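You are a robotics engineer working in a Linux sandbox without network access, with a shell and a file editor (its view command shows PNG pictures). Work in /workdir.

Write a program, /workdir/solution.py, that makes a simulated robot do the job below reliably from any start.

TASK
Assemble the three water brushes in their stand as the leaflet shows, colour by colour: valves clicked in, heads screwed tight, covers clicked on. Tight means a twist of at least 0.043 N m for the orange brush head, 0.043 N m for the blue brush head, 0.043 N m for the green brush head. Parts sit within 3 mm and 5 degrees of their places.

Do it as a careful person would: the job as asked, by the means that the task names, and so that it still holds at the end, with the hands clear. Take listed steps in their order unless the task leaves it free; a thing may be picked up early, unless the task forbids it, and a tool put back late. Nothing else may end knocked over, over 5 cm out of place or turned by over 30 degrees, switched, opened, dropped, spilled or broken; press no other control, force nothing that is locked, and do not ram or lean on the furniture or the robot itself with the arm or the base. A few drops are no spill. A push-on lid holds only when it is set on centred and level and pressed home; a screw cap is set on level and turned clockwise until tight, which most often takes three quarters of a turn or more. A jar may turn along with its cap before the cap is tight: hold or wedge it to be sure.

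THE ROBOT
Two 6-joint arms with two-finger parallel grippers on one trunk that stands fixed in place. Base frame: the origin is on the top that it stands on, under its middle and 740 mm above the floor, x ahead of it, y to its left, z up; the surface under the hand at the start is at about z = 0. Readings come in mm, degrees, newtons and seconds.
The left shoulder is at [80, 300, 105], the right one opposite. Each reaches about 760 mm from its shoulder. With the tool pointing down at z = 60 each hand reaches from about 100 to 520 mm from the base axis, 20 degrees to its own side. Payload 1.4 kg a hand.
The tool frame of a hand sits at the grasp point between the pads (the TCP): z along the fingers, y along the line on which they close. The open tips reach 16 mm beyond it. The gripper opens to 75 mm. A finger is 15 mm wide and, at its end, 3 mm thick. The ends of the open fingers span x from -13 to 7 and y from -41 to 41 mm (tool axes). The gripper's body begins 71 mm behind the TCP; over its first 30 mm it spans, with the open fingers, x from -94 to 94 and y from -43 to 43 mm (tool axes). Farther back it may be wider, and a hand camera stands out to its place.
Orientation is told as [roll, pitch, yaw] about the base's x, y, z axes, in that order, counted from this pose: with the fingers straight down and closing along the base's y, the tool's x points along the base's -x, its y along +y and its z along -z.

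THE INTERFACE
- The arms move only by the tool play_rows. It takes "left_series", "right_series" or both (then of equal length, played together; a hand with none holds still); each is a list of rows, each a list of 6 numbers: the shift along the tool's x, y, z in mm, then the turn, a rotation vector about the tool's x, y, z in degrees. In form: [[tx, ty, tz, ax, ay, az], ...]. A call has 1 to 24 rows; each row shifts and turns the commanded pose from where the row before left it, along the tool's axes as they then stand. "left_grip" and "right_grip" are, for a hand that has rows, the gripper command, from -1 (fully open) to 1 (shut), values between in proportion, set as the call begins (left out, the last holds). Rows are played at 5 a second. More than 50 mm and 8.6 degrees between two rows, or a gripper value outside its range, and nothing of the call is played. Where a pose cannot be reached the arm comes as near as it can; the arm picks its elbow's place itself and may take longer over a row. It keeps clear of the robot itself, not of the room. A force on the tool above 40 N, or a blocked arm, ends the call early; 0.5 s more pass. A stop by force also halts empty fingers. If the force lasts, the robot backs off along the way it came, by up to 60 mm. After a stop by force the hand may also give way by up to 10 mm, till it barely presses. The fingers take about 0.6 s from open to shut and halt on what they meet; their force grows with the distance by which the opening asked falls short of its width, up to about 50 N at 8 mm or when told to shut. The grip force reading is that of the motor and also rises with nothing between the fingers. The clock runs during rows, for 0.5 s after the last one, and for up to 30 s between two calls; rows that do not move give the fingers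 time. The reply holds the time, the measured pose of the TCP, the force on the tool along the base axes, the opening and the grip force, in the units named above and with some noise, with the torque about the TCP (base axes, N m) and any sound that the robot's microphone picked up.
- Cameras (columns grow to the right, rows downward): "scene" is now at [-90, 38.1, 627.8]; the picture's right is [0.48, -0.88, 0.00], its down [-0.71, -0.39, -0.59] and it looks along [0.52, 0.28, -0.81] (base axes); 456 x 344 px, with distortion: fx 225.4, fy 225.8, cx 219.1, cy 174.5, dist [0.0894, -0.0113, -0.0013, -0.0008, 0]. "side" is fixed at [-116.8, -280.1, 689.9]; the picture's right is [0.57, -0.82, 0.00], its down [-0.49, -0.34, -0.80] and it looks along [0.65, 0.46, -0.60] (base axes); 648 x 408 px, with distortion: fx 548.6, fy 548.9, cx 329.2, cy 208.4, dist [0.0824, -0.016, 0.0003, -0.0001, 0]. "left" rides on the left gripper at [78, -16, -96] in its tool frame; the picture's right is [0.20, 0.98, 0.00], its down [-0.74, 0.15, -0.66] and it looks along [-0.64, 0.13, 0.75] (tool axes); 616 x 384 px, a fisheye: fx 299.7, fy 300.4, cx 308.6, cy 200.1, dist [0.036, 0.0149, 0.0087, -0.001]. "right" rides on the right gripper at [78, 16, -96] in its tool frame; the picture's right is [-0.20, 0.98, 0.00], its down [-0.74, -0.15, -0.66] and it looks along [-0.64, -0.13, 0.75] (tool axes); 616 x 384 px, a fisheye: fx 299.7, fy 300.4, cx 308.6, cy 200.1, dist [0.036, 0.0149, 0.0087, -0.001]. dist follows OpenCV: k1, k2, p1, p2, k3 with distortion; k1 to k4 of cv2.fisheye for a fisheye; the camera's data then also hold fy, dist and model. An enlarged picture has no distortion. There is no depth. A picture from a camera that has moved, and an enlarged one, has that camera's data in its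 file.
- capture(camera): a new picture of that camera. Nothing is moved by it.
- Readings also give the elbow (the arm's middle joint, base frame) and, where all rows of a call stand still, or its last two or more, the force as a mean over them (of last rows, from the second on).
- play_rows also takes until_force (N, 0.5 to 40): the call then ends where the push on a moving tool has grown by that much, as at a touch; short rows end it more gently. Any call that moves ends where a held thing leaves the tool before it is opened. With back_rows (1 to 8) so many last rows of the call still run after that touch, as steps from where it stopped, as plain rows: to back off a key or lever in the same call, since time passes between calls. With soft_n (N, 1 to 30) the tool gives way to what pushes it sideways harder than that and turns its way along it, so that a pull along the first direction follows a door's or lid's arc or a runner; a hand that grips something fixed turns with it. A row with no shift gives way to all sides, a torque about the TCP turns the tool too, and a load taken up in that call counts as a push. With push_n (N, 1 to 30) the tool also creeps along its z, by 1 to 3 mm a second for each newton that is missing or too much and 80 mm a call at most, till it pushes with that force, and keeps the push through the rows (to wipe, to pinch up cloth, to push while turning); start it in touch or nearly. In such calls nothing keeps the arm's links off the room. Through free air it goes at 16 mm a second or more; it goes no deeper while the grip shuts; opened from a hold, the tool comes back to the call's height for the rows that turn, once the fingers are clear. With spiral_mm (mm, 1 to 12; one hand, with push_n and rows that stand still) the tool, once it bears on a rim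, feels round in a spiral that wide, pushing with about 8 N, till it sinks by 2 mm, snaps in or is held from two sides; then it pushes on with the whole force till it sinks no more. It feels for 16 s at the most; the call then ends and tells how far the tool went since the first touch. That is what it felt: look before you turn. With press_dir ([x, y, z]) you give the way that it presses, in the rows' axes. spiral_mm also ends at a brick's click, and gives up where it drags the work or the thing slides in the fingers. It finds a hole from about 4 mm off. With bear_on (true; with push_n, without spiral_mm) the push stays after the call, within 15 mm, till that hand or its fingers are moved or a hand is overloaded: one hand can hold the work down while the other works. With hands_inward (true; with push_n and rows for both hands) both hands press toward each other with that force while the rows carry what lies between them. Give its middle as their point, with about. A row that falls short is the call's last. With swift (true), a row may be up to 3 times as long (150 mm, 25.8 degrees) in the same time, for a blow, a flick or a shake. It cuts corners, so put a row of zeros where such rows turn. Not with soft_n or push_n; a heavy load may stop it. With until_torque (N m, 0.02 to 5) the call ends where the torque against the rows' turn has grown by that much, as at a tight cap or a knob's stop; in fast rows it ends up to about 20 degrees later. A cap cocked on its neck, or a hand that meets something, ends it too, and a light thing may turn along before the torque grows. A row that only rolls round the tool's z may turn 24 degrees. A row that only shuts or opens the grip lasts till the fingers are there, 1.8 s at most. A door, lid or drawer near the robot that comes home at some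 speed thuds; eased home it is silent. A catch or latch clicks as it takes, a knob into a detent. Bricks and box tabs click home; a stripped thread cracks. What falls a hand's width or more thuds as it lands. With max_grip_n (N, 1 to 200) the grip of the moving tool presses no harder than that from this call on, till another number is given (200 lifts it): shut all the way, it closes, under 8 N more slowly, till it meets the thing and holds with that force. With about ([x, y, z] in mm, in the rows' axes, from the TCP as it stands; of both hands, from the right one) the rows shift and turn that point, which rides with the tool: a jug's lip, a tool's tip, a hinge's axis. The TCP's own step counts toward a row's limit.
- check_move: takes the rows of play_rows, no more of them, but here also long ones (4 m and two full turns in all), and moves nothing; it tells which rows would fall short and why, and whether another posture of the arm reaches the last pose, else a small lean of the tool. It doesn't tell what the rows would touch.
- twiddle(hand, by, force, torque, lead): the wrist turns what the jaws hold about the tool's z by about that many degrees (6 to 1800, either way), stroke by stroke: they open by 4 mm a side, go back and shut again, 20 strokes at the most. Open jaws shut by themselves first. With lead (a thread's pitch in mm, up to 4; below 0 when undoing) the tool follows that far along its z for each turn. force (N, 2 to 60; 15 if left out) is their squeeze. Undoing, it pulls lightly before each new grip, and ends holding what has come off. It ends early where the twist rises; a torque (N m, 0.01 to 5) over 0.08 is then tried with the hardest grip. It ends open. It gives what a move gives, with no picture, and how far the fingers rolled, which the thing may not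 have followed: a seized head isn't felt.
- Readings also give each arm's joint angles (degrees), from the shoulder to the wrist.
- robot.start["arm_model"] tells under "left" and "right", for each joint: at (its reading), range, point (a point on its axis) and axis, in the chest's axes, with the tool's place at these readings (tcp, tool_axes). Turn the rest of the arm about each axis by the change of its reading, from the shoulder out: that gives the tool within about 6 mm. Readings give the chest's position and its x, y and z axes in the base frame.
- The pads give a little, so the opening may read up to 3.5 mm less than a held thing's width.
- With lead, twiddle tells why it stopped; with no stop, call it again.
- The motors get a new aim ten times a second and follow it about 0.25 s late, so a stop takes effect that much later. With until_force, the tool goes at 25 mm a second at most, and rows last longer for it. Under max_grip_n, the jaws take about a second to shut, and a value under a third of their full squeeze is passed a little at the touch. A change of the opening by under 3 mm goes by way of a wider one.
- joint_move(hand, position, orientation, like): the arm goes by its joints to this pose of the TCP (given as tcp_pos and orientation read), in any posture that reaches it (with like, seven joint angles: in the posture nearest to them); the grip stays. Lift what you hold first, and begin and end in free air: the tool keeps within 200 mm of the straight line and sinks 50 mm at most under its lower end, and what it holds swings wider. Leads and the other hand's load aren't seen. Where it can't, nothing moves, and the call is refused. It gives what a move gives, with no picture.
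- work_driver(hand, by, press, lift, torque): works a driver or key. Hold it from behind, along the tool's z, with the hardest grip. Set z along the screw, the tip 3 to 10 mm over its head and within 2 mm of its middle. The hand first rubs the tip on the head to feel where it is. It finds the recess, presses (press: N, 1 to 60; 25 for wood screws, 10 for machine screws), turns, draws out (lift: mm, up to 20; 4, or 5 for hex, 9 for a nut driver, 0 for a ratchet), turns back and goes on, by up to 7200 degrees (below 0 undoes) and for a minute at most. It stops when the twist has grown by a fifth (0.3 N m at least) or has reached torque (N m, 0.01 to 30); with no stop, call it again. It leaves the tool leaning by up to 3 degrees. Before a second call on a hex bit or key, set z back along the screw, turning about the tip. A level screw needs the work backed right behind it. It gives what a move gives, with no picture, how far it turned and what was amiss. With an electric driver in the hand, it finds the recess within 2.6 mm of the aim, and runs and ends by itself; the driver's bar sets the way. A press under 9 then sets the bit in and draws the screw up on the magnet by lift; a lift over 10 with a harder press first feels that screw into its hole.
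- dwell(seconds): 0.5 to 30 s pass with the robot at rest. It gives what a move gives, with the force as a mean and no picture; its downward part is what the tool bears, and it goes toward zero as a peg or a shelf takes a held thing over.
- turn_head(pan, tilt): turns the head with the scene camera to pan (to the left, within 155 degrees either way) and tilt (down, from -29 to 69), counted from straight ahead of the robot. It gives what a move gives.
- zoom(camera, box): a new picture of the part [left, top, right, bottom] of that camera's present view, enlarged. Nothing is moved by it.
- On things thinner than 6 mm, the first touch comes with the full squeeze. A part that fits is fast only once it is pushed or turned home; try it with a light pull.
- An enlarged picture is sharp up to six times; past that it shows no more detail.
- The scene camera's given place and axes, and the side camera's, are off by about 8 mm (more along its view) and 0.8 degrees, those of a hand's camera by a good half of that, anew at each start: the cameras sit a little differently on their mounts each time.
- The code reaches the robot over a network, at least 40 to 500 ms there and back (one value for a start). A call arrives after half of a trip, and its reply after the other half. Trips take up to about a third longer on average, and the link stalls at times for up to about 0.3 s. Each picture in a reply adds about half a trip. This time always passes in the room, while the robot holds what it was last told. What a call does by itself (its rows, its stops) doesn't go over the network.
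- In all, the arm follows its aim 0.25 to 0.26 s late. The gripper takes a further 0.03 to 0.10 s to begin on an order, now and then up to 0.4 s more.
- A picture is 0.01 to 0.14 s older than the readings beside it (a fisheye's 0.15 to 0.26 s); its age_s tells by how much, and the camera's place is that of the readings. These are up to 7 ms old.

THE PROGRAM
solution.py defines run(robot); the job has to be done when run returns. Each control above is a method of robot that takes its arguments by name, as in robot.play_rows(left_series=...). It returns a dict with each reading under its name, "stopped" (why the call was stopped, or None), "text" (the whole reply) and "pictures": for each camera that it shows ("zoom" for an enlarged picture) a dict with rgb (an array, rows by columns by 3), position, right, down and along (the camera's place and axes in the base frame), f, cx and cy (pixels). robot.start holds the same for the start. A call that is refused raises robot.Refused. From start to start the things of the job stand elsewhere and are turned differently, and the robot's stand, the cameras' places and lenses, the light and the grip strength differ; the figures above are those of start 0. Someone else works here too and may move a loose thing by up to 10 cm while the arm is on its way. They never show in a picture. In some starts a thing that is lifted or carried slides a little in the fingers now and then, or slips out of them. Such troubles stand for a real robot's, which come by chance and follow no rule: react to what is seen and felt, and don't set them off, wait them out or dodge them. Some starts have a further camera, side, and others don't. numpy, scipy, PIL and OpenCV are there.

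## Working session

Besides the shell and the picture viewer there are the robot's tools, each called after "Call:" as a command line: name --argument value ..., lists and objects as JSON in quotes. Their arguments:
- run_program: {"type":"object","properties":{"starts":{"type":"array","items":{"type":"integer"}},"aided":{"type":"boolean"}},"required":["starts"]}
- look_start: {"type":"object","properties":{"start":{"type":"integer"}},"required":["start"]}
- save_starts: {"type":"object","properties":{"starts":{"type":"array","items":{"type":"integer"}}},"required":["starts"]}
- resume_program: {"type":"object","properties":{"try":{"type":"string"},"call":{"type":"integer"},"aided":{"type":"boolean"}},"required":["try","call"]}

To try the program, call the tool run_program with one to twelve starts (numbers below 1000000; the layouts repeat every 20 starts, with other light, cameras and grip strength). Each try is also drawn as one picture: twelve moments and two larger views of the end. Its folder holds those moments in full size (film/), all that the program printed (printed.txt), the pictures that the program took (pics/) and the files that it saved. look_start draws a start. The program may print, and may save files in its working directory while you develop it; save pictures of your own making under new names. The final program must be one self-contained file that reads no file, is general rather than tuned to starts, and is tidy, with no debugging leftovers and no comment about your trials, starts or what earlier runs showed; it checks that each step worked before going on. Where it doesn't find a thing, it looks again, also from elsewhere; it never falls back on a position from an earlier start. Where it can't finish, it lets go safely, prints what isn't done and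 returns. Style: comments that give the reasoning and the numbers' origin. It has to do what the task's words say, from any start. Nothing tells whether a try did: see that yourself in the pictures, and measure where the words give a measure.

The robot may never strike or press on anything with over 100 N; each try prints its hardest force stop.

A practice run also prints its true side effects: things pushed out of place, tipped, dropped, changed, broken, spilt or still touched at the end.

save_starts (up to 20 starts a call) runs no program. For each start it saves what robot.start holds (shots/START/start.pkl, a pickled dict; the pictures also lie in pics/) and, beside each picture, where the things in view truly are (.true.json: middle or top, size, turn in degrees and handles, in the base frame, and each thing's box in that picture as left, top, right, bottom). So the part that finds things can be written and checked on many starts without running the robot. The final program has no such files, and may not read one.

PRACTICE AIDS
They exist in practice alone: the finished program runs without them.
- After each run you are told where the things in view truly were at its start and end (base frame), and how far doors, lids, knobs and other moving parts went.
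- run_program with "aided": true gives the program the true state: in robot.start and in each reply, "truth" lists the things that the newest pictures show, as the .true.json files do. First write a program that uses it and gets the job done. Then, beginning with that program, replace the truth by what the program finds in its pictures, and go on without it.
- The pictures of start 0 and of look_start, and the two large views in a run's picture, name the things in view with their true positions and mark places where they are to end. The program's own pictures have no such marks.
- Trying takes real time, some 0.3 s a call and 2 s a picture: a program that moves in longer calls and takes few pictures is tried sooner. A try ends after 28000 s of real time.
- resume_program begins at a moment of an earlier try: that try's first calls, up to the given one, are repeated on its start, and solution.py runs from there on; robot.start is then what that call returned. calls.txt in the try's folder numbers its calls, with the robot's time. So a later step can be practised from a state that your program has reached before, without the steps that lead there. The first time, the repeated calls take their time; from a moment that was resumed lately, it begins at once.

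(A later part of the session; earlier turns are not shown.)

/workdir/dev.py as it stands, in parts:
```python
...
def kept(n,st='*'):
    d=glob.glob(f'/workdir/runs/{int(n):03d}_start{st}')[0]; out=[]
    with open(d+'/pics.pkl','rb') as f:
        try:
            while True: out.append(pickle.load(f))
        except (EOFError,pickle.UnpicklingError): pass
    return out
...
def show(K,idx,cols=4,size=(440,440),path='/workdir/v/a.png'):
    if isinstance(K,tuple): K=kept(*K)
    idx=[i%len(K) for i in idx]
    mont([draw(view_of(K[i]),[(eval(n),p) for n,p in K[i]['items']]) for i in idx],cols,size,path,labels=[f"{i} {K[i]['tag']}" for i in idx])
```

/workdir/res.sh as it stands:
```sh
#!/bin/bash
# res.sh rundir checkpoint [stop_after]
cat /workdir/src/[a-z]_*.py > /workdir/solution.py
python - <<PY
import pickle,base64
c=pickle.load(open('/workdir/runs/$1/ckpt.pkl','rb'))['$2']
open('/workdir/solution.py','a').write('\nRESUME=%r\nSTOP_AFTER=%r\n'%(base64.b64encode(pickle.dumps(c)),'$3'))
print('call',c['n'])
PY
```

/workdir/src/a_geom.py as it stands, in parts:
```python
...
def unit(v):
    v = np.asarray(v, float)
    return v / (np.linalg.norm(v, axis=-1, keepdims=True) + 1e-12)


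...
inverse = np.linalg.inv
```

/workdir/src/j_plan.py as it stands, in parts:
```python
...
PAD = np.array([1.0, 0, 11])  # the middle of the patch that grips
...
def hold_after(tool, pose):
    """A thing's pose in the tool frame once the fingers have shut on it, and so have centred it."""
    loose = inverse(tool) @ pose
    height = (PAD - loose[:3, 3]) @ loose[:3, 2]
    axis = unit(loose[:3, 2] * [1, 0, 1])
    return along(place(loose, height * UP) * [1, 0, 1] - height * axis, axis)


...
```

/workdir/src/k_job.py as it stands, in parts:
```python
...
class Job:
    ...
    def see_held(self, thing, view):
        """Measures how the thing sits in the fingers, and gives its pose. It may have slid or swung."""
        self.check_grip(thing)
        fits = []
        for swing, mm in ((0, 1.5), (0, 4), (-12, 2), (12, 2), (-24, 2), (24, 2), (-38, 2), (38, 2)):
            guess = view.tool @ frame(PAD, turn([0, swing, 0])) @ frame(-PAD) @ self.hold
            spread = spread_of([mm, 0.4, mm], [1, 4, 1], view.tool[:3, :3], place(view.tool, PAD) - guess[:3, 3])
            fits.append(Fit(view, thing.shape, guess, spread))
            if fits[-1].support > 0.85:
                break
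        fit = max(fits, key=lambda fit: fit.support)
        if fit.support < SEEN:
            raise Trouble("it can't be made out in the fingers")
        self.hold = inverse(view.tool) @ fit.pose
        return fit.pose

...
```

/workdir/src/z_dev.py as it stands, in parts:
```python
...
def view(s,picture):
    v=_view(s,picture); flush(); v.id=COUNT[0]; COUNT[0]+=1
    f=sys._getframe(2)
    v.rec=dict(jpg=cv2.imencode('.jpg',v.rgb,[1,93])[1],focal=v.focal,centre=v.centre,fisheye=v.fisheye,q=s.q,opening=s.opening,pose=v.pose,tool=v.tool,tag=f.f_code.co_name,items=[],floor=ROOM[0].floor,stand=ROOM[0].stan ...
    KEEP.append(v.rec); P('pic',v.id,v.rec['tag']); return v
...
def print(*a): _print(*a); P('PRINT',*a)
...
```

Call:
run_program --starts '[0]' --aided true

```text
start 0: the program crashed; ended at 170 s after 62 calls; force stops 0; side effects: brushes barrel orange is still touched; picture: runs/042_start0/film.png
truly, at the start (base frame, mm): orange brush barrel middle [721.0, 189.0, 22.0], turned 90.0 degrees; blue brush barrel middle [721.0, 129.0, 22.0], turned 90.0 degrees; green brush barrel middle [721.0, 249.0, 22.0], turned 90.0 degrees; orange brush valve middle [335.0, 130.0, 22.0], turned 180.0 degrees; orange brush head middle [270.0, 250.0, 39.0], turned 180.0 degrees; orange bristle cover middle [205.0, 190.0, 33.0], turned 180.0 degrees; blue brush valve middle [335.0, 250.0, 22.0], turned 180.0 degrees; blue brush head middle [270.0, 190.0, 40.0], turned 180.0 degrees; blue bristle cover middle [205.0, 130.0, 33.0], turned 180.0 degrees; green brush valve middle [335.0, 190.0, 22.0], turned 180.0 degrees; green brush head middle [270.0, 130.0, 42.0], turned 180.0 degrees; green bristle cover middle [205.0, 250.0, 33.0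], turned 180.0 degrees; water brush stand middle [485.0, 180.0, 29.0], turned 180.0 degrees; brush project board middle [485.0, 160.0, 12.0], turned 180.0 degrees; water brush leaflet middle [538.0, -149.0, 133.0], turned 178.0 degrees
truly, at the end (base frame, mm): orange brush barrel middle [724.0, 195.0, 65.0], turned 168.0 degrees; blue brush barrel middle [721.0, 129.0, 22.0], turned 90.0 degrees; green brush barrel middle [721.0, 249.0, 22.0], turned 90.0 degrees; orange brush valve middle [335.0, 130.0, 22.0], turned -180.0 degrees; orange brush head middle [270.0, 250.0, 39.0], turned 180.0 degrees; orange bristle cover middle [205.0, 190.0, 33.0], turned -180.0 degrees; blue brush valve middle [335.0, 250.0, 22.0], turned 180.0 degrees; blue brush head middle [270.0, 190.0, 40.0], turned -180.0 degrees; blue bristle cover middle [205.0, 130.0, 33.0], turned -180.0 degrees; green brush valve middle [335.0, 190.0, 22.0], turned -180.0 degrees; green brush head middle [270.0, 130.0, 42.0], turned -180.0 degrees; green bristle cover middle [205.0, 250.0, 33.0], turned -180.0 degrees; water brush stand middle [485.0, 180.0, 29.0], turned -180.0 degrees; brush project board middle [485.0, 160.0, 12.0], turned -180.0 degrees; water brush leaflet middle [538.0, -149.0, 133.0], turned 178.0 degrees
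orange barrel: it can't be made out in the fingers
Traceback (most recent call last):
  File "solution.py", line 1638, in run
    try: _run(robot)
         ~~~~^^^^^^^
  File "solution.py", line 1546, in run
    job.work()
    ~~~~~~~~^^
  File "solution.py", line 1536, in work
    self.mount(thing)
    ~~~~~~~~~~^^^^^^^
  File "solution.py", line 1624, in mount
    _mount(job,thing)
    ~~~~~~^^^^^^^^^^^
  File "solution.py", line 1522, in mount
    self.back_off(thing, attempt % 2 == 1)
    ~~~~~~~~~~~~~^^^^^^^^^^^^^^^^^^^^^^^^^
  File "solution.py", line 1596, in g
    P('>>',name,*[str(x) if isinstance(x,Thing) else np.round(x,1) if isinstance(x,(float,int,tuple)) else '' for x in a])
                                                     ~~~~~~~~^^^^^
numpy._core._exceptions._UFuncOutputCastingError: Cannot cast ufunc 'multiply' output from dtype('float64') to dtype('bool') with casting rule 'same_kind'
```

```bash
cd /workdir && sed -i 's/isinstance(x,(float,int,tuple))/isinstance(x,(float,tuple))/' src/z_dev.py && grep -n "CHECKPOINT" runs/042_start0/log.txt; sed -n '/CHECKPOINT/,$p' runs/042_start0/log.txt | cut -c1-220; python -c "
from dev import *
K=kept(42,0); print(len(K)); show(K,[-6,-5,-4,-3,-2,-1],3,(520,520))"
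```

```text
92:CHECKPOINT orange_barrel 44 cpu 18
CHECKPOINT orange_barrel 44 cpu 18
>> pick orange barrel
>> picking orange barrel
<< picking [18. 45.  0.]
   . 45 128.2  [607.5 216.8 147.9] lead [ 1. -1. -2.] F [0.9, -0.5, 0.6] g 29.3 
   . 46 133.9  [631.8 211.   96.8] lead [ 0. -0. -5.] F [4.4, -1.0, 1.6] g 29.3 
   . 47 137.8  [664.9 188.6  63.7] lead [ 1. -1. -3.] F [0.7, 0.7, -0.2] g 29.3 
pic 20 see_loose
   fit see_loose BARREL.shape 0.85 at [769.1 190.6  20.6] axis [-1.   -0.01  0.  ] moved [-1.1 -0.8  2.7]
   . 49 141.9  [663.5 186.8  40.1] lead [ 2. -0.  1.] F [-7.4, 2.1, -0.9] g 29.3 
   . 50 145.8  [665.5 187.1  44.3] lead [ 1. -0. -3.] F [1.4, 0.4, 0.5] g 29.3 
   . 51 149.7  [665.1 186.2  40.9] lead [ 1.  0. -1.] F [-0.2, -0.6, 0.1] g 29.3 
pic 21 see_loose
   fit see_loose BARREL.shape 0.83 at [769.1 190.4  20.8] axis [-1.   -0.01 -0.  ] moved [-0.1 -0.2  0.2]
   . 53 153.8  [665.1 186.   30.1] lead [ 1.  0. -1.] F [-1.3, 0.4, 0.2] g 29.3 
pic 22 see_loose
   fit see_loose BARREL.shape 0.85 at [768.3 190.8  20.9] axis [-1.   -0.01 -0.  ] moved [-0.8  0.4  0.1]
   . 55 158.2  [663.5 185.8  25.7] lead [2. 1. 3.] F [2.0, -0.4, 0.6] g 29.3 
   . 56 162.3  [664.3 186.5  30.7] lead [1. 1. 2.] F [1.5, -0.7, -0.6] g 29.3 
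pic 23 see_loose
   fit see_loose BARREL.shape 0.86 at [768.6 191.2  21.2] axis [-1.   -0.01 -0.  ] moved [0.3 0.4 0.3]
   . 58 164.7  [665.2 186.9  32.3] lead [1. 1. 0.] F [0.4, 0.2, 0.5] g 16.3 
   . 59 166.7  [666.3 186.1  58.3] lead [1. 1. 0.] F [0.9, 0.1, -0.5] g 14.4 
   . 60 167.8  [666.1 186.6  58.4] lead [1. 1. 0.] F [0.5, -0.3, 0.1] g 13.7 
   . 61 169.2  [667.6 186.4  79.9] lead [ 0.  1. -3.] F [-6.5, 1.9, -2.1] g 13.7 
pic 24 pick
   fit see_held BARREL.shape 0.57 at [767.1 223.6  54.8] axis [-0.93 -0.35  0.15] moved [  0.9   3.7 -15.6]
   fit see_held BARREL.shape 0.56 at [767.4 223.7  54.8] axis [-0.93 -0.35  0.15] moved [  1.2   3.8 -15.6]
   fit see_held BARREL.shape 0.31 at [769.5 219.   71.3] axis [-0.95 -0.31 -0.02] moved [  5.2  -0.4 -19.3]
   fit see_held BARREL.shape 0.55 at [766.6 223.7  54.6] axis [-0.92 -0.35  0.15] moved [2.6 4.6 4.4]
   fit see_held BARREL.shape 0.20 at [759.6 216.9 105.7] axis [-0.89 -0.3  -0.35] moved [ 1.2 -0.6 -4.3]
   fit see_held BARREL.shape 0.52 at [765.9 223.9  54.6] axis [-0.92 -0.36  0.15] moved [ 8.   7.  23.6]
   fit see_held BARREL.shape 0.26 at [742.6 213.8 137.2] axis [-0.69 -0.25 -0.68] moved [-4.5  0.2  6.9]
   fit see_held BARREL.shape 0.16 at [749.  214.8  14.7] axis [-0.78 -0.28  0.55] moved [2.7 2.  3.8]
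PRINT orange barrel: it can't be made out in the fingers
END calls 62 pics [25] cpu 21
25
```

View /workdir/v/a.png

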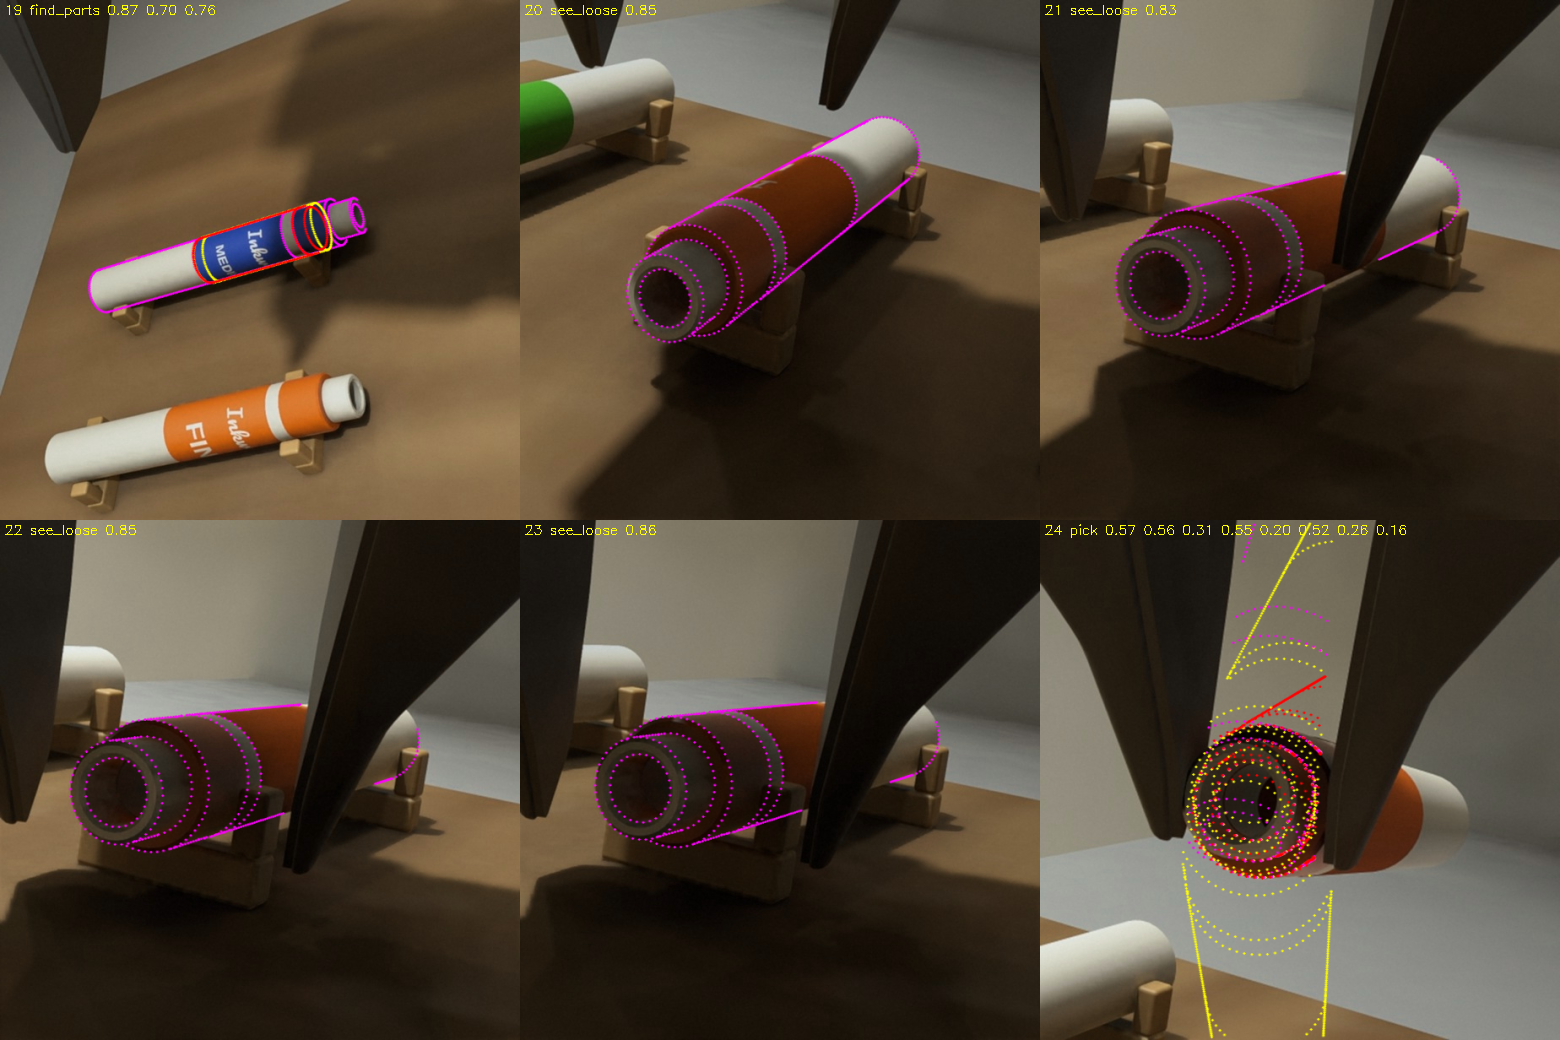

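```bash
cd /workdir && python - <<'E'
s=open('src/j_plan.py').read()
s=s.replace('''    """A thing's pose in the tool frame once the fingers have shut on it, and so have centred it."""
    loose = inverse(tool) @ pose
    height = (PAD - loose[:3, 3]) @ loose[:3, 2]
    axis = unit(loose[:3, 2] * [1, 0, 1])
''','''    """A thing's pose in the tool frame once the fingers have shut on it.

    They centre it, but their pads are so soft and narrow that they take out little of a skew.
    """
    loose = inverse(tool) @ pose
    height = (PAD - loose[:3, 3]) @ loose[:3, 2]
    axis = unit(loose[:3, 2] * [1, 0.7, 1])
''')
open('src/j_plan.py','w').write(s)
s=open('src/k_job.py').read()
s=s.replace('''        fits = []
        for swing''','''        fits, skew = [], 1 + 15 * abs(self.hold[1, 2])
        for swing''').replace("[1, 4, 1], view.tool","[skew, 4, skew], view.tool")
open('src/k_job.py','w').write(s)
E
./res.sh 042_start0 orange_barrel
```

```text
call 44
```

Call:
resume_program --try "042_start0" --call 44 --aided true

```text
start 0: the program ran to its end; ended at 4304 s after 1628 calls; force stops 0; side effects: none; picture: runs/043_start0/film.png
truly, at the start (base frame, mm): orange brush barrel middle [721.0, 189.0, 22.0], turned 90.0 degrees; blue brush barrel middle [721.0, 129.0, 22.0], turned 90.0 degrees; green brush barrel middle [721.0, 249.0, 22.0], turned 90.0 degrees; orange brush valve middle [335.0, 130.0, 22.0], turned 180.0 degrees; orange brush head middle [270.0, 250.0, 39.0], turned 180.0 degrees; orange bristle cover middle [205.0, 190.0, 33.0], turned 180.0 degrees; blue brush valve middle [335.0, 250.0, 22.0], turned 180.0 degrees; blue brush head middle [270.0, 190.0, 40.0], turned 180.0 degrees; blue bristle cover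 middle [205.0, 130.0, 33.0], turned 180.0 degrees; green brush valve middle [335.0, 190.0, 22.0], turned 180.0 degrees; green brush head middle [270.0, 130.0, 42.0], turned 180.0 degrees; green bristle cover middle [205.0, 250.0, 33.0], turned 180.0 degrees; water brush stand middle [485.0, 180.0, 29.0], turned 180.0 degrees; brush project board middle [485.0, 160.0, 12.0], turned 180.0 degrees; water brush leaflet middle [538.0, -149.0, 133.0], turned 178.0 degrees
truly, at the end (base frame, mm): orange brush barrel middle [552.0, 179.0, 69.0], turned 46.0 degrees; blue brush barrel middle [487.0, 179.0, 69.0], turned 11.0 degrees; green brush barrel middle [422.0, 179.0, 69.0], turned -53.0 degrees; orange brush valve middle [552.0, 179.0, 121.0], turned -178.0 degrees; orange brush head middle [269.0, 250.0, 39.0], turned 177.0 degrees; orange bristle cover middle [205.0, 190.0, 33.0], turned -180.0 degrees; blue brush head middle [487.0, 179.0, 144.0], turned -98.0 degrees; blue bristle cover middle [487.0, 179.0, 161.0], turned -165.0 degrees; green brush valve middle [422.0, 179.0, 121.0], turned -157.0 degrees; green brush head middle [422.0, 179.0, 146.0], turned 101.0 degrees; green bristle cover middle [422.0, 179.0, 161.0], turned 141.0 degrees; water brush stand middle [486.0, 180.0, 29.0], turned 180.0 degrees; brush project board middle [485.0, 160.0, 12.0], turned 180.0 degrees; water brush leaflet middle [538.0, -149.0, 133.0], turned 178.0 degrees
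green barrel: it does not go in
green barrel: it sits 2.2 mm too high
orange valve: it does not go in
orange valve: it does not go in
orange valve: it does not go in
orange valve: it does not go in
orange valve: it does not go in
green valve: it does not go in
orange head: it does not go in
orange head: it does not go in
orange head: it does not go in
orange head: it does not go in
orange head: it does not go in
orange head: it does not go in
blue head: it does not go in
blue head: it does not go in
green head: it is not seen where it was
the arm does not reach there
Not done: orange head, orange cover
```

```bash
cd /workdir; grep -n "CHECKPOINT\|PRINT\|SLIP\|END" runs/043_start0/log.txt | cut -c1-150 | head -80; sed -n '/CHECKPOINT orange_barrel/,/CHECKPOINT blue_barrel/p' runs/043_start0/log.txt | cut -c1-200 | tail -75
```

```text
2:CHECKPOINT orange_barrel 44 cpu 1
33:   hold [-52.5 -17.   92.2] ang 34.3 SLIP 17.3 mm 10.5 deg
100:CHECKPOINT blue_barrel 90 cpu 6
226:CHECKPOINT green_barrel 145 cpu 14
388:PRINT green barrel: it does not go in
462:PRINT green barrel: it sits 2.2 mm too high
493:CHECKPOINT orange_valve 250 cpu 26
681:PRINT orange valve: it does not go in
846:PRINT orange valve: it does not go in
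1043:PRINT orange valve: it does not go in
1213:PRINT orange valve: it does not go in
1403:PRINT orange valve: it does not go in
1456:CHECKPOINT blue_valve 602 cpu 61
1602:CHECKPOINT green_valve 658 cpu 68
1790:PRINT green valve: it does not go in
1843:CHECKPOINT orange_head 747 cpu 78
2066:PRINT orange head: it does not go in
2269:PRINT orange head: it does not go in
2502:PRINT orange head: it does not go in
2713:PRINT orange head: it does not go in
2947:PRINT orange head: it does not go in
3149:PRINT orange head: it does not go in
3161:CHECKPOINT blue_head 1228 cpu 118
3382:PRINT blue head: it does not go in
3586:PRINT blue head: it does not go in
3781:CHECKPOINT green_head 1492 cpu 140
3796:PRINT green head: it is not seen where it was
3832:   hold [-13.6   0.4  18.2] ang 63.6 SLIP 2.6 mm 1.4 deg
3985:CHECKPOINT blue_cover 1619 cpu 156
4054:CHECKPOINT green_cover 1643 cpu 161
4115:PRINT the arm does not reach there
4116:PRINT Not done: orange head, orange cover
4117:END calls 1672 pics [344] cpu 165
   . 61 177.8  [664.5 187.9  29.4] lead [ 1.  1. -1.] F [1.8, -1.0, 0.3] g 29.3 
   . 62 179.8  [665.3 188.   31.8] lead [ 0.  1. -3.] F [2.2, -0.7, 0.2] g 16.3 
   . 63 181.9  [666.2 186.3  51.3] lead [0. 2. 3.] F [2.6, -1.3, 1.0] g 15.2 
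   . 64 183.0  [666.7 184.9  53. ] lead [-0.  4.  1.] F [-0.6, 0.4, 0.6] g 14.1 
   . 65 184.3  [666.7 184.7  66.1] lead [1. 1. 2.] F [7.8, -3.3, 0.7] g 13.7 
pic 4 pick
   fit see_held BARREL.shape 0.88 at [769.5 198.5  37. ] axis [-0.98 -0.12  0.17] moved [ -0.4   3.8 -16.9]
   hold [-52.5 -17.   92.2] ang 34.3 SLIP 17.3 mm 10.5 deg
>> set_on orange barrel
   . 67 190.6  [585.3 193.6 122.5] lead [-1.  1.  5.] F [3.9, -1.7, 1.2] g 13.7 
   . 68 195.7  [539.5 176.3 166.7] lead [1. 0. 6.] F [-0.3, 0.1, -1.0] g 13.7 
>> see_miss orange barrel 
pic 5 see_miss
   fit see_held BARREL.shape 0.95 at [547.8 181.3  60. ] axis [-0.    0.01  1.  ] moved [ 1.2 -0.8  0.3]
   hold [-52.3 -15.6  92.2] ang 34.3 
   fit see_base STAND 0.83 at [482.2 181.2  48. ] axis [-0. -0.  1.] moved [0.8 0.2 1.4]
<< see_miss [ 0.63  0.28 11.93]
   . 70 199.8  [540.9 176.3 156.5] lead [-0.  0.  1.] F [-0.2, 0.4, -0.6] g 13.7 
   . 71 203.7  [540.4 177.2 155.7] lead [-0. -1.  3.] F [-1.0, 0.1, 0.4] g 13.7 
>> see_miss orange barrel 1.5
pic 6 see_miss
   fit see_held BARREL.shape 0.94 at [549.  182.2  48.7] axis [-0.01  0.    1.  ] moved [ 0.5 -0.4 -0. ]
   hold [-52.4 -15.   92.4] ang 34.2 
   fit see_base STAND 0.85 at [482.1 181.2  47.6] axis [-0. -0.  1.] moved [-0.2  0.1 -0.5]
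<< see_miss [1.97 1.25 1.  ]
   . 73 208.2  [539.1 175.8 158.4] lead [ 0. -0.  2.] F [0.5, -0.4, 0.3] g 13.7 
   . 74 212.1  [540.  175.9 156.6] lead [ 0. -1.  3.] F [0.2, -0.9, 0.5] g 13.7 
>> see_miss orange barrel 1.5
pic 7 see_miss
   fit see_held BARREL.shape 0.94 at [548.8 181.7  49.6] axis [-0.01 -0.    1.  ] moved [ 0.4 -0.3  0. ]
   hold [-52.4 -14.6  92.4] ang 34.2 
   fit see_base STAND 0.85 at [482.1 181.5  47.8] axis [-0. -0.  1.] moved [0.  0.6 0.1]
<< see_miss [1.67 0.35 1.65]
   . 76 216.6  [540.1 176.2 157.6] lead [ 0. -0.  2.] F [0.6, -1.2, 0.7] g 13.7 
>> see_miss orange barrel 1.5
pic 8 see_miss
   fit see_held BARREL.shape 0.94 at [549.  181.9  50.6] axis [-0.01 -0.    1.  ] moved [ 0.2 -0.1 -0. ]
   hold [-52.4 -14.4  92.4] ang 34.2 
   fit see_base STAND 0.87 at [482.2 181.2  48.1] axis [-0. -0.  1.] moved [ 0.1 -0.1  0.1]
<< see_miss [1.75 0.93 2.44]
   . 78 221.2  [540.9 177.6 159.4] lead [-1. -2.  1.] F [4.6, -2.9, 1.3] g 13.7 
   . 79 225.2  [539.6 175.4 161. ] lead [-0. -2. -2.] F [0.9, 1.0, -0.3] g 13.7 
>> see_miss orange barrel 1.5
pic 9 see_miss
   fit see_held BARREL.shape 0.96 at [548.7 181.   53.6] axis [-0.01  0.    1.  ] moved [ 0.3 -0.1 -0.2]
   hold [-52.4 -14.1  92.7] ang 34.2 
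   fit see_base STAND 0.86 at [482.1 181.2  47.2] axis [-0. -0.  1.] moved [-0.2  0.2 -1. ]
<< see_miss [ 1.63 -0.06  6.18]
   . 81 229.6  [539.6 175.3 160.7] lead [-0. -1. -3.] F [0.1, 0.4, 0.2] g 13.7 
   . 82 233.6  [539.7 175.4 156.8] lead [-0. -1. -2.] F [0.7, -0.4, 0.2] g 13.7 
>> see_miss orange barrel 1.5
pic 10 see_miss
   fit see_held BARREL.shape 0.95 at [548.3 181.4  49.6] axis [-0.01 -0.    1.  ] moved [ 0.3 -0.3  0.2]
   hold [-52.4 -13.7  92.6] ang 34.2 
   fit see_base STAND 0.85 at [482.2 181.4  47.7] axis [-0. -0.  1.] moved [0.1 0.4 0.3]
<< see_miss [1.15 0.17 1.78]
   . 84 236.4  [539.2 175.5 147.5] lead [-2. -1. -5.] F [-0.9, 0.9, -1.0] g 13.7 
>> foot_height orange barrel
<< foot_height -6.74
   . 85 240.0  [538.6 175.  122.1] lead [ -6.  -2. -22.] F [0.4, -0.5, 6.2] g 13.7 
>> foot_height orange barrel
<< foot_height -31.59
>> push_home orange barrel
   . 86 242.1  [538.1 175.4 120.6] lead [-12.  -3. -34.] F [0.6, -0.6, 6.6] g 13.7 
>> foot_height orange barrel
<< foot_height -32.26
   . 87 244.2  [539.3 176.4 123. ] lead [ 1. -1. -3.] F [-3.1, 2.5, -1.0] g 13.7 
   . 88 245.5  [539.8 175.6 123.4] lead [ 0. -0. -3.] F [0.2, -0.4, -0.1] g 29.6 
   . 89 247.1  [540.7 174.5 145.6] lead [-1.  0. -0.] F [-0.4, 0.7, -0.9] g 29.6 
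>> see_gap orange barrel
pic 11 see_gap
   fit see_base STAND 0.96 at [482.1 181.7  47.1] axis [-0. -0.  1.] moved [-0.1  0.5 -0.7]
   fit see_gap BARREL.shape 0.95 at [547.3 181.5  16.2] axis [0.   0.01 1.  ] moved [ 0.2 -0.2  1.1]
<< see_gap 1.08
CHECKPOINT blue_barrel 90 cpu 6
```

```bash
cd /workdir && ls -la --time-style=full-iso runs/042_start0 runs/043_start0 | cut -c20-; stat -c '%y %n' solution.py; sed -n '226,492p' runs/043_start0/log.txt | grep -v "see_held\|>> see_miss\|pic \|   hold" | cut -c1-150
```

```text
 agent    4096 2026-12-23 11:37:18.151538970 +0000 .
 agent    4096 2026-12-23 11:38:11.503536574 +0000 ..
 agent    1169 1970-01-01 00:00:00.000000000 +0000 calls.txt
 agent   16733 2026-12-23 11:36:28.341575711 +0000 ckpt.pkl
 agent    4096 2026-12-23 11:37:18.139538970 +0000 film
 agent 1314747 1970-01-01 00:00:00.000000000 +0000 film.png
 agent    9506 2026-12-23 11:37:01.487539718 +0000 log.txt
 agent    4096 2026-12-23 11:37:00.340268777 +0000 pics
 agent 1273658 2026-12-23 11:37:01.487539718 +0000 pics.pkl
 agent    1752 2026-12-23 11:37:01.499539717 +0000 printed.txt
 agent   85498 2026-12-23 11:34:52.592562792 +0000 solution.py



 agent     4096 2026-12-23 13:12:28.719282514 +0000 .
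 agent     4096 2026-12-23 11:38:11.503536574 +0000 ..
 agent    36793 1970-01-01 00:00:00.000000000 +0000 calls.txt
 agent   166677 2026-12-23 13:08:09.320367939 +0000 ckpt.pkl
 agent     4096 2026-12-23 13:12:28.291282534 +0000 film
 agent  1319222 1970-01-01 00:00:00.000000000 +0000 film.png
 agent   228779 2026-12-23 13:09:11.863291355 +0000 log.txt
 agent    28672 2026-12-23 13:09:11.547189936 +0000 pics
 agent 20011009 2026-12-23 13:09:11.863291355 +0000 pics.pkl
 agent      610 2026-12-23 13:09:11.863291355 +0000 printed.txt
 agent   107974 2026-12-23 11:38:11.510891405 +0000 solution.py
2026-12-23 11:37:58.919537139 +0000 solution.py
CHECKPOINT green_barrel 145 cpu 14
>> pick green barrel
>> picking green barrel
<< picking [ 0. 51.  0.]
   . 146 400.1  [478.7 187.4 142.4] lead [-1. -1.  5.] F [-1.7, 0.2, 0.0] g 28.9 
   . 147 406.5  [578.1 211.7 144.1] lead [-1. -0. -4.] F [2.3, 1.1, 2.3] g 28.9 
   . 148 410.4  [664.7 249.2  60.5] lead [-1.  1.  5.] F [1.9, -0.4, 0.6] g 28.9 
   fit see_loose BARREL.shape 0.90 at [769.2 250.1  21.4] axis [-1. -0.  0.] moved [ 0.6 -1.2  2.1]
   . 150 414.7  [664.4 249.4  39.4] lead [0. 0. 5.] F [2.7, 0.5, 0.0] g 28.9 
   . 151 418.6  [665.6 250.2  44.4] lead [-0. -0.  2.] F [0.2, -0.1, 0.7] g 28.9 
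   fit see_loose BARREL.shape 0.90 at [769.  251.2  21. ] axis [-1. -0. -0.] moved [-0.3  1.1 -0.4]
   . 153 422.6  [665.4 250.2  31.7] lead [-0.  1.  4.] F [1.8, -0.9, 0.5] g 28.9 
   . 154 426.5  [664.6 250.6  32.5] lead [0. 1. 2.] F [0.6, 0.3, -0.2] g 28.9 
   . 155 430.4  [666.1 250.4  35.2] lead [-1.  2. -2.] F [1.6, -0.5, 0.5] g 28.9 
   . 156 434.4  [664.8 251.4  29.3] lead [-0.  1.  1.] F [2.0, -0.1, 0.3] g 28.9 
   . 157 438.2  [664.4 250.7  31. ] lead [0. 1. 1.] F [0.7, -0.2, -0.1] g 28.9 
   fit see_loose BARREL.shape 0.89 at [768.4 251.7  20.8] axis [-1. -0. -0.] moved [-0.6  0.5 -0.3]
   . 159 440.1  [664.1 251.5  31.6] lead [1. 1. 0.] F [-0.9, 0.4, -0.3] g 13.7 
   . 160 442.1  [664.1 251.   73.9] lead [-0.  2. -2.] F [-0.3, -0.5, 0.6] g 13.7 
>> set_on green barrel
   . 162 448.7  [469.3 197.5 218.5] lead [-1.  1.  5.] F [-2.9, -1.1, -1.9] g 13.7 
   . 163 452.2  [413.1 189.5 173.4] lead [ 0.  1. -0.] F [0.0, 0.5, 1.3] g 13.7 
   fit see_base STAND 0.94 at [481.2 180.9  46.7] axis [-0. -0.  1.] moved [ 0.5  1.1 -0.7]
<< see_miss [ 1.4  -1.83 22.06]
   . 165 456.6  [414.1 192.2 156.2] lead [-0. -0. -0.] F [0.9, 1.1, 0.1] g 13.7 
   . 166 460.5  [413.8 190.8 154.3] lead [0. 0. 0.] F [-0.4, 0.8, -0.3] g 13.7 
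   fit see_base STAND 0.93 at [480.2 179.1  46.7] axis [-0.  0.  1.] moved [-1.  -1.8  0. ]
<< see_miss [1.61 0.84 2.97]
   . 168 465.1  [413.9 189.2 153.5] lead [-1. -0.  1.] F [0.2, 0.3, -0.2] g 13.7 
   fit see_base STAND 0.91 at [480.2 179.4  47. ] axis [-0. -0.  1.] moved [0.  0.1 0.3]
<< see_miss [ 1.2  -0.76  1.82]
   . 170 469.5  [413.9 189.4 154.1] lead [-1.  0.  1.] F [0.3, 0.4, 0.5] g 13.7 
   fit see_base STAND 0.95 at [480.2 179.3  47.2] axis [-0. -0.  1.] moved [-0.  -0.3  0.3]
<< see_miss [ 1.11 -0.79  2.4 ]
   . 172 474.0  [413.3 190.  154. ] lead [-0. -1.  1.] F [0.2, 1.0, -0.2] g 13.7 
   . 173 477.9  [413.9 189.8 155. ] lead [-1. -1.  1.] F [0.8, -0.2, 0.0] g 13.7 
   fit see_base STAND 0.94 at [480.4 179.3  47.1] axis [-0. -0.  1.] moved [ 0.1 -0.3 -0.1]
<< see_miss [ 1.38 -0.54  3.17]
   . 175 482.4  [413.5 190.1 154.8] lead [-0. -1.  1.] F [1.1, 0.2, 1.0] g 13.7 
   fit see_base STAND 0.98 at [480.3 179.3  47.1] axis [-0. -0.  1.] moved [-0.1 -0.2  0. ]
<< see_miss [ 1.   -0.25  3.05]
   . 177 485.2  [415.1 189.3 152.6] lead [-2.  1. -8.] F [1.0, 0.1, 2.3] g 13.7 
>> foot_height green barrel
<< foot_height 1.42
>> foot_height green barrel
<< foot_height 1.42
   . 178 488.5  [413.5 188.7 156.8] lead [-0. -0.  2.] F [-1.1, -0.8, -0.1] g 13.7 
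   . 179 492.4  [413.2 189.4 157.3] lead [-0. -1. -1.] F [1.0, 0.7, 0.4] g 13.7 
   . 180 496.3  [413.2 189.3 154.6] lead [-0. -1. -0.] F [0.7, -0.2, 0.0] g 13.7 
   fit see_base STAND 1.00 at [480.2 179.5  47. ] axis [-0. -0.  1.] moved [-0.1 -0.   0. ]
<< see_miss [ 0.68 -0.6   2.97]
   . 182 499.2  [413.3 189.2 151.4] lead [-0.  1. -8.] F [-0.7, 0.4, 2.2] g 13.7 
>> foot_height green barrel
<< foot_height 0.25
>> foot_height green barrel
<< foot_height 0.25
   . 183 502.4  [413.5 189.4 156.7] lead [-0. -0.  1.] F [-0.5, -0.2, -0.9] g 13.7 
   . 184 506.3  [413.7 191.1 156.3] lead [-1. -2. -2.] F [-0.1, 0.6, 0.0] g 13.7 
   . 185 510.2  [412.9 190.  152.5] lead [-0. -2.  1.] F [0.1, 0.5, -0.1] g 13.7 
   fit see_base STAND 1.00 at [480.7 179.4  47.1] axis [-0. -0.  1.] moved [ 0.5 -0.3  0.1]
<< see_miss [ 0.45 -0.31  0.57]
   . 187 513.0  [413.3 189.4 151.3] lead [-1. -1. -7.] F [-0.7, 0.2, 1.3] g 13.7 
>> foot_height green barrel
<< foot_height 0.04
>> foot_height green barrel
<< foot_height 0.04
   . 188 516.2  [414.5 189.1 157. ] lead [-1. -2.  2.] F [-0.4, -1.0, -0.5] g 13.7 
   . 189 520.1  [414.2 189.8 157.1] lead [-1. -3. -1.] F [0.0, 0.3, 0.2] g 13.7 
   . 190 524.0  [413.6 189.7 154.5] lead [-0. -3.  0.] F [-0.8, -0.1, -0.3] g 13.7 
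   fit see_base STAND 0.98 at [480.6 179.4  46.9] axis [-0. -0.  1.] moved [-0.  -0.2 -0.2]
<< see_miss [ 1.08 -0.25  2.87]
   . 192 526.8  [415.1 189.6 152.7] lead [-2. -1. -9.] F [0.0, 0.4, 2.6] g 13.7 
>> foot_height green barrel
<< foot_height 1.68
>> foot_height green barrel
<< foot_height 1.68
   . 193 530.0  [414.4 189.  154.6] lead [-1. -2.  3.] F [-0.1, 0.0, -0.8] g 13.7 
   . 194 533.9  [414.  189.6 154.7] lead [-1. -3.  0.] F [1.2, 1.0, -0.2] g 13.7 
   . 195 537.8  [414.  189.5 156.3] lead [-1. -2. -1.] F [0.6, 0.6, 0.0] g 13.7 
   fit see_base STAND 0.98 at [480.5 179.4  46.9] axis [-0. -0.  1.] moved [-0.1 -0.2  0. ]
<< see_miss [ 1.24 -1.24  5.12]
   . 197 542.2  [413.5 189.4 155.3] lead [-1. -2. -1.] F [0.8, -0.1, 1.1] g 13.7 
   fit see_base STAND 0.98 at [480.5 179.3  47.1] axis [-0. -0.  1.] moved [ 0.1 -0.2  0.3]
<< see_miss [ 0.92 -1.3   3.64]
   . 199 545.1  [414.4 189.  152.7] lead [ -2.  -1. -10.] F [-0.3, 0.6, 3.4] g 13.7 
>> foot_height green barrel
<< foot_height 1.64
>> foot_height green barrel
<< foot_height 1.64
   . 200 548.2  [413.9 188.7 157. ] lead [-1. -2. -0.] F [-1.1, 0.2, -0.3] g 13.7 
   . 201 552.1  [413.6 189.1 156.7] lead [-1. -2. -3.] F [0.6, 0.8, -1.0] g 13.7 
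   . 202 556.0  [414.3 189.9 154.8] lead [-1. -2. -2.] F [0.7, 0.7, 0.4] g 13.7 
   fit see_base STAND 0.95 at [480.6 179.3  46.9] axis [-0. -0.  1.] moved [ 0.  -0.2 -0.1]
<< see_miss [1.79 0.11 3.22]
   . 204 560.5  [414.1 189.9 154.4] lead [-2. -3. -2.] F [1.1, 0.7, -0.1] g 13.7 
   . 205 564.4  [413.2 190.6 155.2] lead [-1. -4. -2.] F [-0.8, 0.2, 0.9] g 13.7 
   fit see_base STAND 1.00 at [480.5 178.9  46.9] axis [-0. -0.  1.] moved [-0.  -0.6 -0. ]
<< see_miss [0.87 0.9  3.48]
   . 207 567.3  [413.1 189.3 151.1] lead [ -1.  -2. -10.] F [-0.2, 0.7, 1.9] g 13.7 
>> foot_height green barrel
<< foot_height 0.12
>> foot_height green barrel
<< foot_height 0.12
   . 208 570.5  [413.3 188.9 154.7] lead [-1. -3.  1.] F [-0.6, 0.0, -1.2] g 13.7 
PRINT green barrel: it does not go in
>> back_off green barrel 
   . 209 571.5  [413.7 188.9 154.4] lead [-2. -4. -2.] F [0.9, 0.4, 0.0] g 13.7 
   . 210 573.9  [413.5 189.  205. ] lead [-1. -4.  3.] F [0.5, 1.5, -1.2] g 13.7 
>> set_on green barrel
   . 211 575.7  [413.1 188.7 172.9] lead [-1. -3. -4.] F [0.1, 0.5, 0.0] g 13.7 
   fit see_base STAND 0.98 at [480.8 179.6  46.6] axis [-0. -0.  1.] moved [ 0.3  0.4 -0.3]
<< see_miss [-0.22 -1.43 21.63]
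   . 213 579.8  [413.5 189.7 155.1] lead [-1. -3. -3.] F [-0.3, 0.4, 1.2] g 13.7 
   fit see_base STAND 0.97 at [480.5 179.4  47. ] axis [-0. -0.  1.] moved [-0.3 -0.3  0.5]
<< see_miss [ 1.43 -0.42  3.63]
   . 215 584.3  [413.  190.1 154.8] lead [-1. -4. -2.] F [0.7, 1.1, 0.3] g 13.7 
   . 216 588.2  [414.  189.8 156. ] lead [-1. -4. -3.] F [-0.3, -0.2, 0.8] g 13.7 
   fit see_base STAND 0.91 at [480.3 179.4  46.9] axis [-0. -0.  1.] moved [-0.2 -0.2 -0.1]
<< see_miss [ 2.4  -0.52  4.68]
   . 218 592.7  [413.3 190.1 155.8] lead [-1. -4. -4.] F [1.0, -0.2, 0.6] g 13.7 
   fit see_base STAND 0.95 at [480.5 179.4  46.9] axis [-0. -0.  1.] moved [ 0.2 -0.3  0.1]
<< see_miss [ 1.09 -0.04  4.39]
   . 220 595.6  [413.2 189.5 151.1] lead [ -1.  -3. -12.] F [-1.8, 1.0, 2.0] g 13.7 
>> foot_height green barrel
<< foot_height 0.22
>> foot_height green barrel
<< foot_height 0.22
   . 221 598.8  [413.5 188.5 153.8] lead [-1. -3. -0.] F [0.3, 0.7, -0.8] g 13.7 
   . 222 602.7  [413.5 188.3 154.4] lead [-1. -3. -3.] F [0.0, 0.9, 0.2] g 13.7 
   . 223 606.5  [413.9 189.6 155.1] lead [-1. -3. -3.] F [0.2, 0.4, 0.1] g 13.7 
   fit see_base STAND 0.98 at [480.4 179.7  46.8] axis [-0. -0.  1.] moved [-0.   0.1  0. ]
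<< see_miss [ 1.12 -0.62  3.57]
   . 225 611.0  [414.1 190.1 155.5] lead [-2. -3. -4.] F [-0.4, 0.3, 0.0] g 13.7 
   . 226 614.9  [413.7 190.2 154. ] lead [-2. -4. -3.] F [1.4, 0.0, 0.3] g 13.7 
   fit see_base STAND 0.97 at [480.3 179.3  47. ] axis [-0. -0.  1.] moved [-0.1 -0.5  0.2]
<< see_miss [1.18 0.52 2.55]
   . 228 617.8  [412.8 190.3 146. ] lead [-1. -2. -6.] F [-1.9, -0.6, 0.1] g 13.7 
>> foot_height green barrel
<< foot_height -5.07
   . 229 621.3  [412.5 190.1 120.6] lead [ -4.  -0. -20.] F [0.3, 0.9, 4.9] g 13.7 
>> foot_height green barrel
<< foot_height -29.87
>> push_home green barrel
   . 230 623.5  [412.4 190.2 119. ] lead [ -7.   3. -30.] F [0.0, 0.0, 6.8] g 13.7 
>> foot_height green barrel
<< foot_height -30.74
   . 231 625.6  [413.1 189.4 121.4] lead [-1. -3. -4.] F [0.7, 1.6, 1.4] g 13.7 
   . 232 626.9  [413.4 189.6 121. ] lead [-2. -4. -3.] F [0.2, -0.2, 1.6] g 29.6 
   . 233 628.4  [412.9 189.  140. ] lead [-1. -3.  2.] F [3.3, 1.2, 0.2] g 29.6 
>> see_gap green barrel
   fit see_base STAND 0.77 at [480.4 179.1  47.4] axis [-0.  0.  1.] moved [ 0.1 -0.3  0.4]
   fit see_gap BARREL.shape 0.98 at [415.8 179.4  17.5] axis [0. 0. 1.] moved [0.3 0.  2.2]
<< see_gap 2.16
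PRINT green barrel: it sits 2.2 mm too high
>> back_off green barrel 
   . 235 630.1  [414.7 188.7 140.1] lead [-2. -4. -3.] F [0.6, -0.2, 1.2] g 29.6 
   . 236 631.2  [414.7 188.7 140. ] lead [-2. -4. -3.] F [0.2, 0.3, 0.2] g 29.6 
   . 237 633.6  [415.3 188.4 191.3] lead [-2. -3.  2.] F [-0.2, -0.9, -0.9] g 29.6 
>> push_home green barrel
>> turning green barrel 
<< turning [ 70.    61.24 -98.76]
   . 238 635.9  [415.3 188.4 191.3] lead [-2. -3.  2.] F [0.4, 0.6, -0.3] g 29.6 
   . 239 641.6  [394.3 169.1 155.7] lead [ 0. -3. -1.] F [-1.5, 0.0, -1.3] g 29.6 
   . 240 644.5  [411.2 179.6 152.6] lead [-1. -3.  0.] F [0.5, 0.0, 1.3] g 29.6 
>> see_gap green barrel
   fit see_base STAND 0.96 at [481.5 180.9  47.3] axis [-0. -0.  1.] moved [ 1.1  1.5 -0. ]
   fit see_gap BARREL.shape 0.94 at [417.4 180.6  15.6] axis [-0.01  0.    1.  ] moved [ 0.9 -0.3  0.6]
<< see_gap 0.6
REL green -94.0 barrel -86.0 0 [9.0, 74.0]
   . 243 650.0  [411.9 180.5 106.9] lead [-1. -2. -2.] F [-0.2, -1.0, -0.1] g 29.6 
   . 244 653.9  [412.7 181.4 107.7] lead [-1. -1. -2.] F [0.3, -0.9, 0.6] g 29.6 
   . 245 655.2  [412.7 182.  107.1] lead [-1. -2. -1.] F [0.9, -0.6, 0.8] g 14.1 
   . 246 657.3  [412.1 182.1 105.9] lead [-12.   2. -18.] F [1.3, 0.0, 7.1] g 14.1 
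>> foot_height green barrel
<< foot_height -30.79
   . 247 659.4  [412.6 182.2 107. ] lead [-1. -2. -1.] F [0.7, -0.3, 1.8] g 14.1 
   . 248 660.7  [412.4 181.9 107. ] lead [-1. -2. -1.] F [0.6, -0.1, -0.2] g 28.9 
   . 249 662.2  [412.8 181.7 127.3] lead [-1. -2.  2.] F [0.9, 0.3, -1.6] g 28.9 
>> see_gap green barrel
   fit see_base STAND 0.99 at [481.2 181.8  47.2] axis [-0. -0.  1.] moved [-0.3  0.9  0.1]
   fit see_gap BARREL.shape 0.93 at [417.2 181.6  15.5] axis [-0.01  0.    1.  ] moved [ 0.9 -0.1  0.5]
<< see_gap 0.52
```

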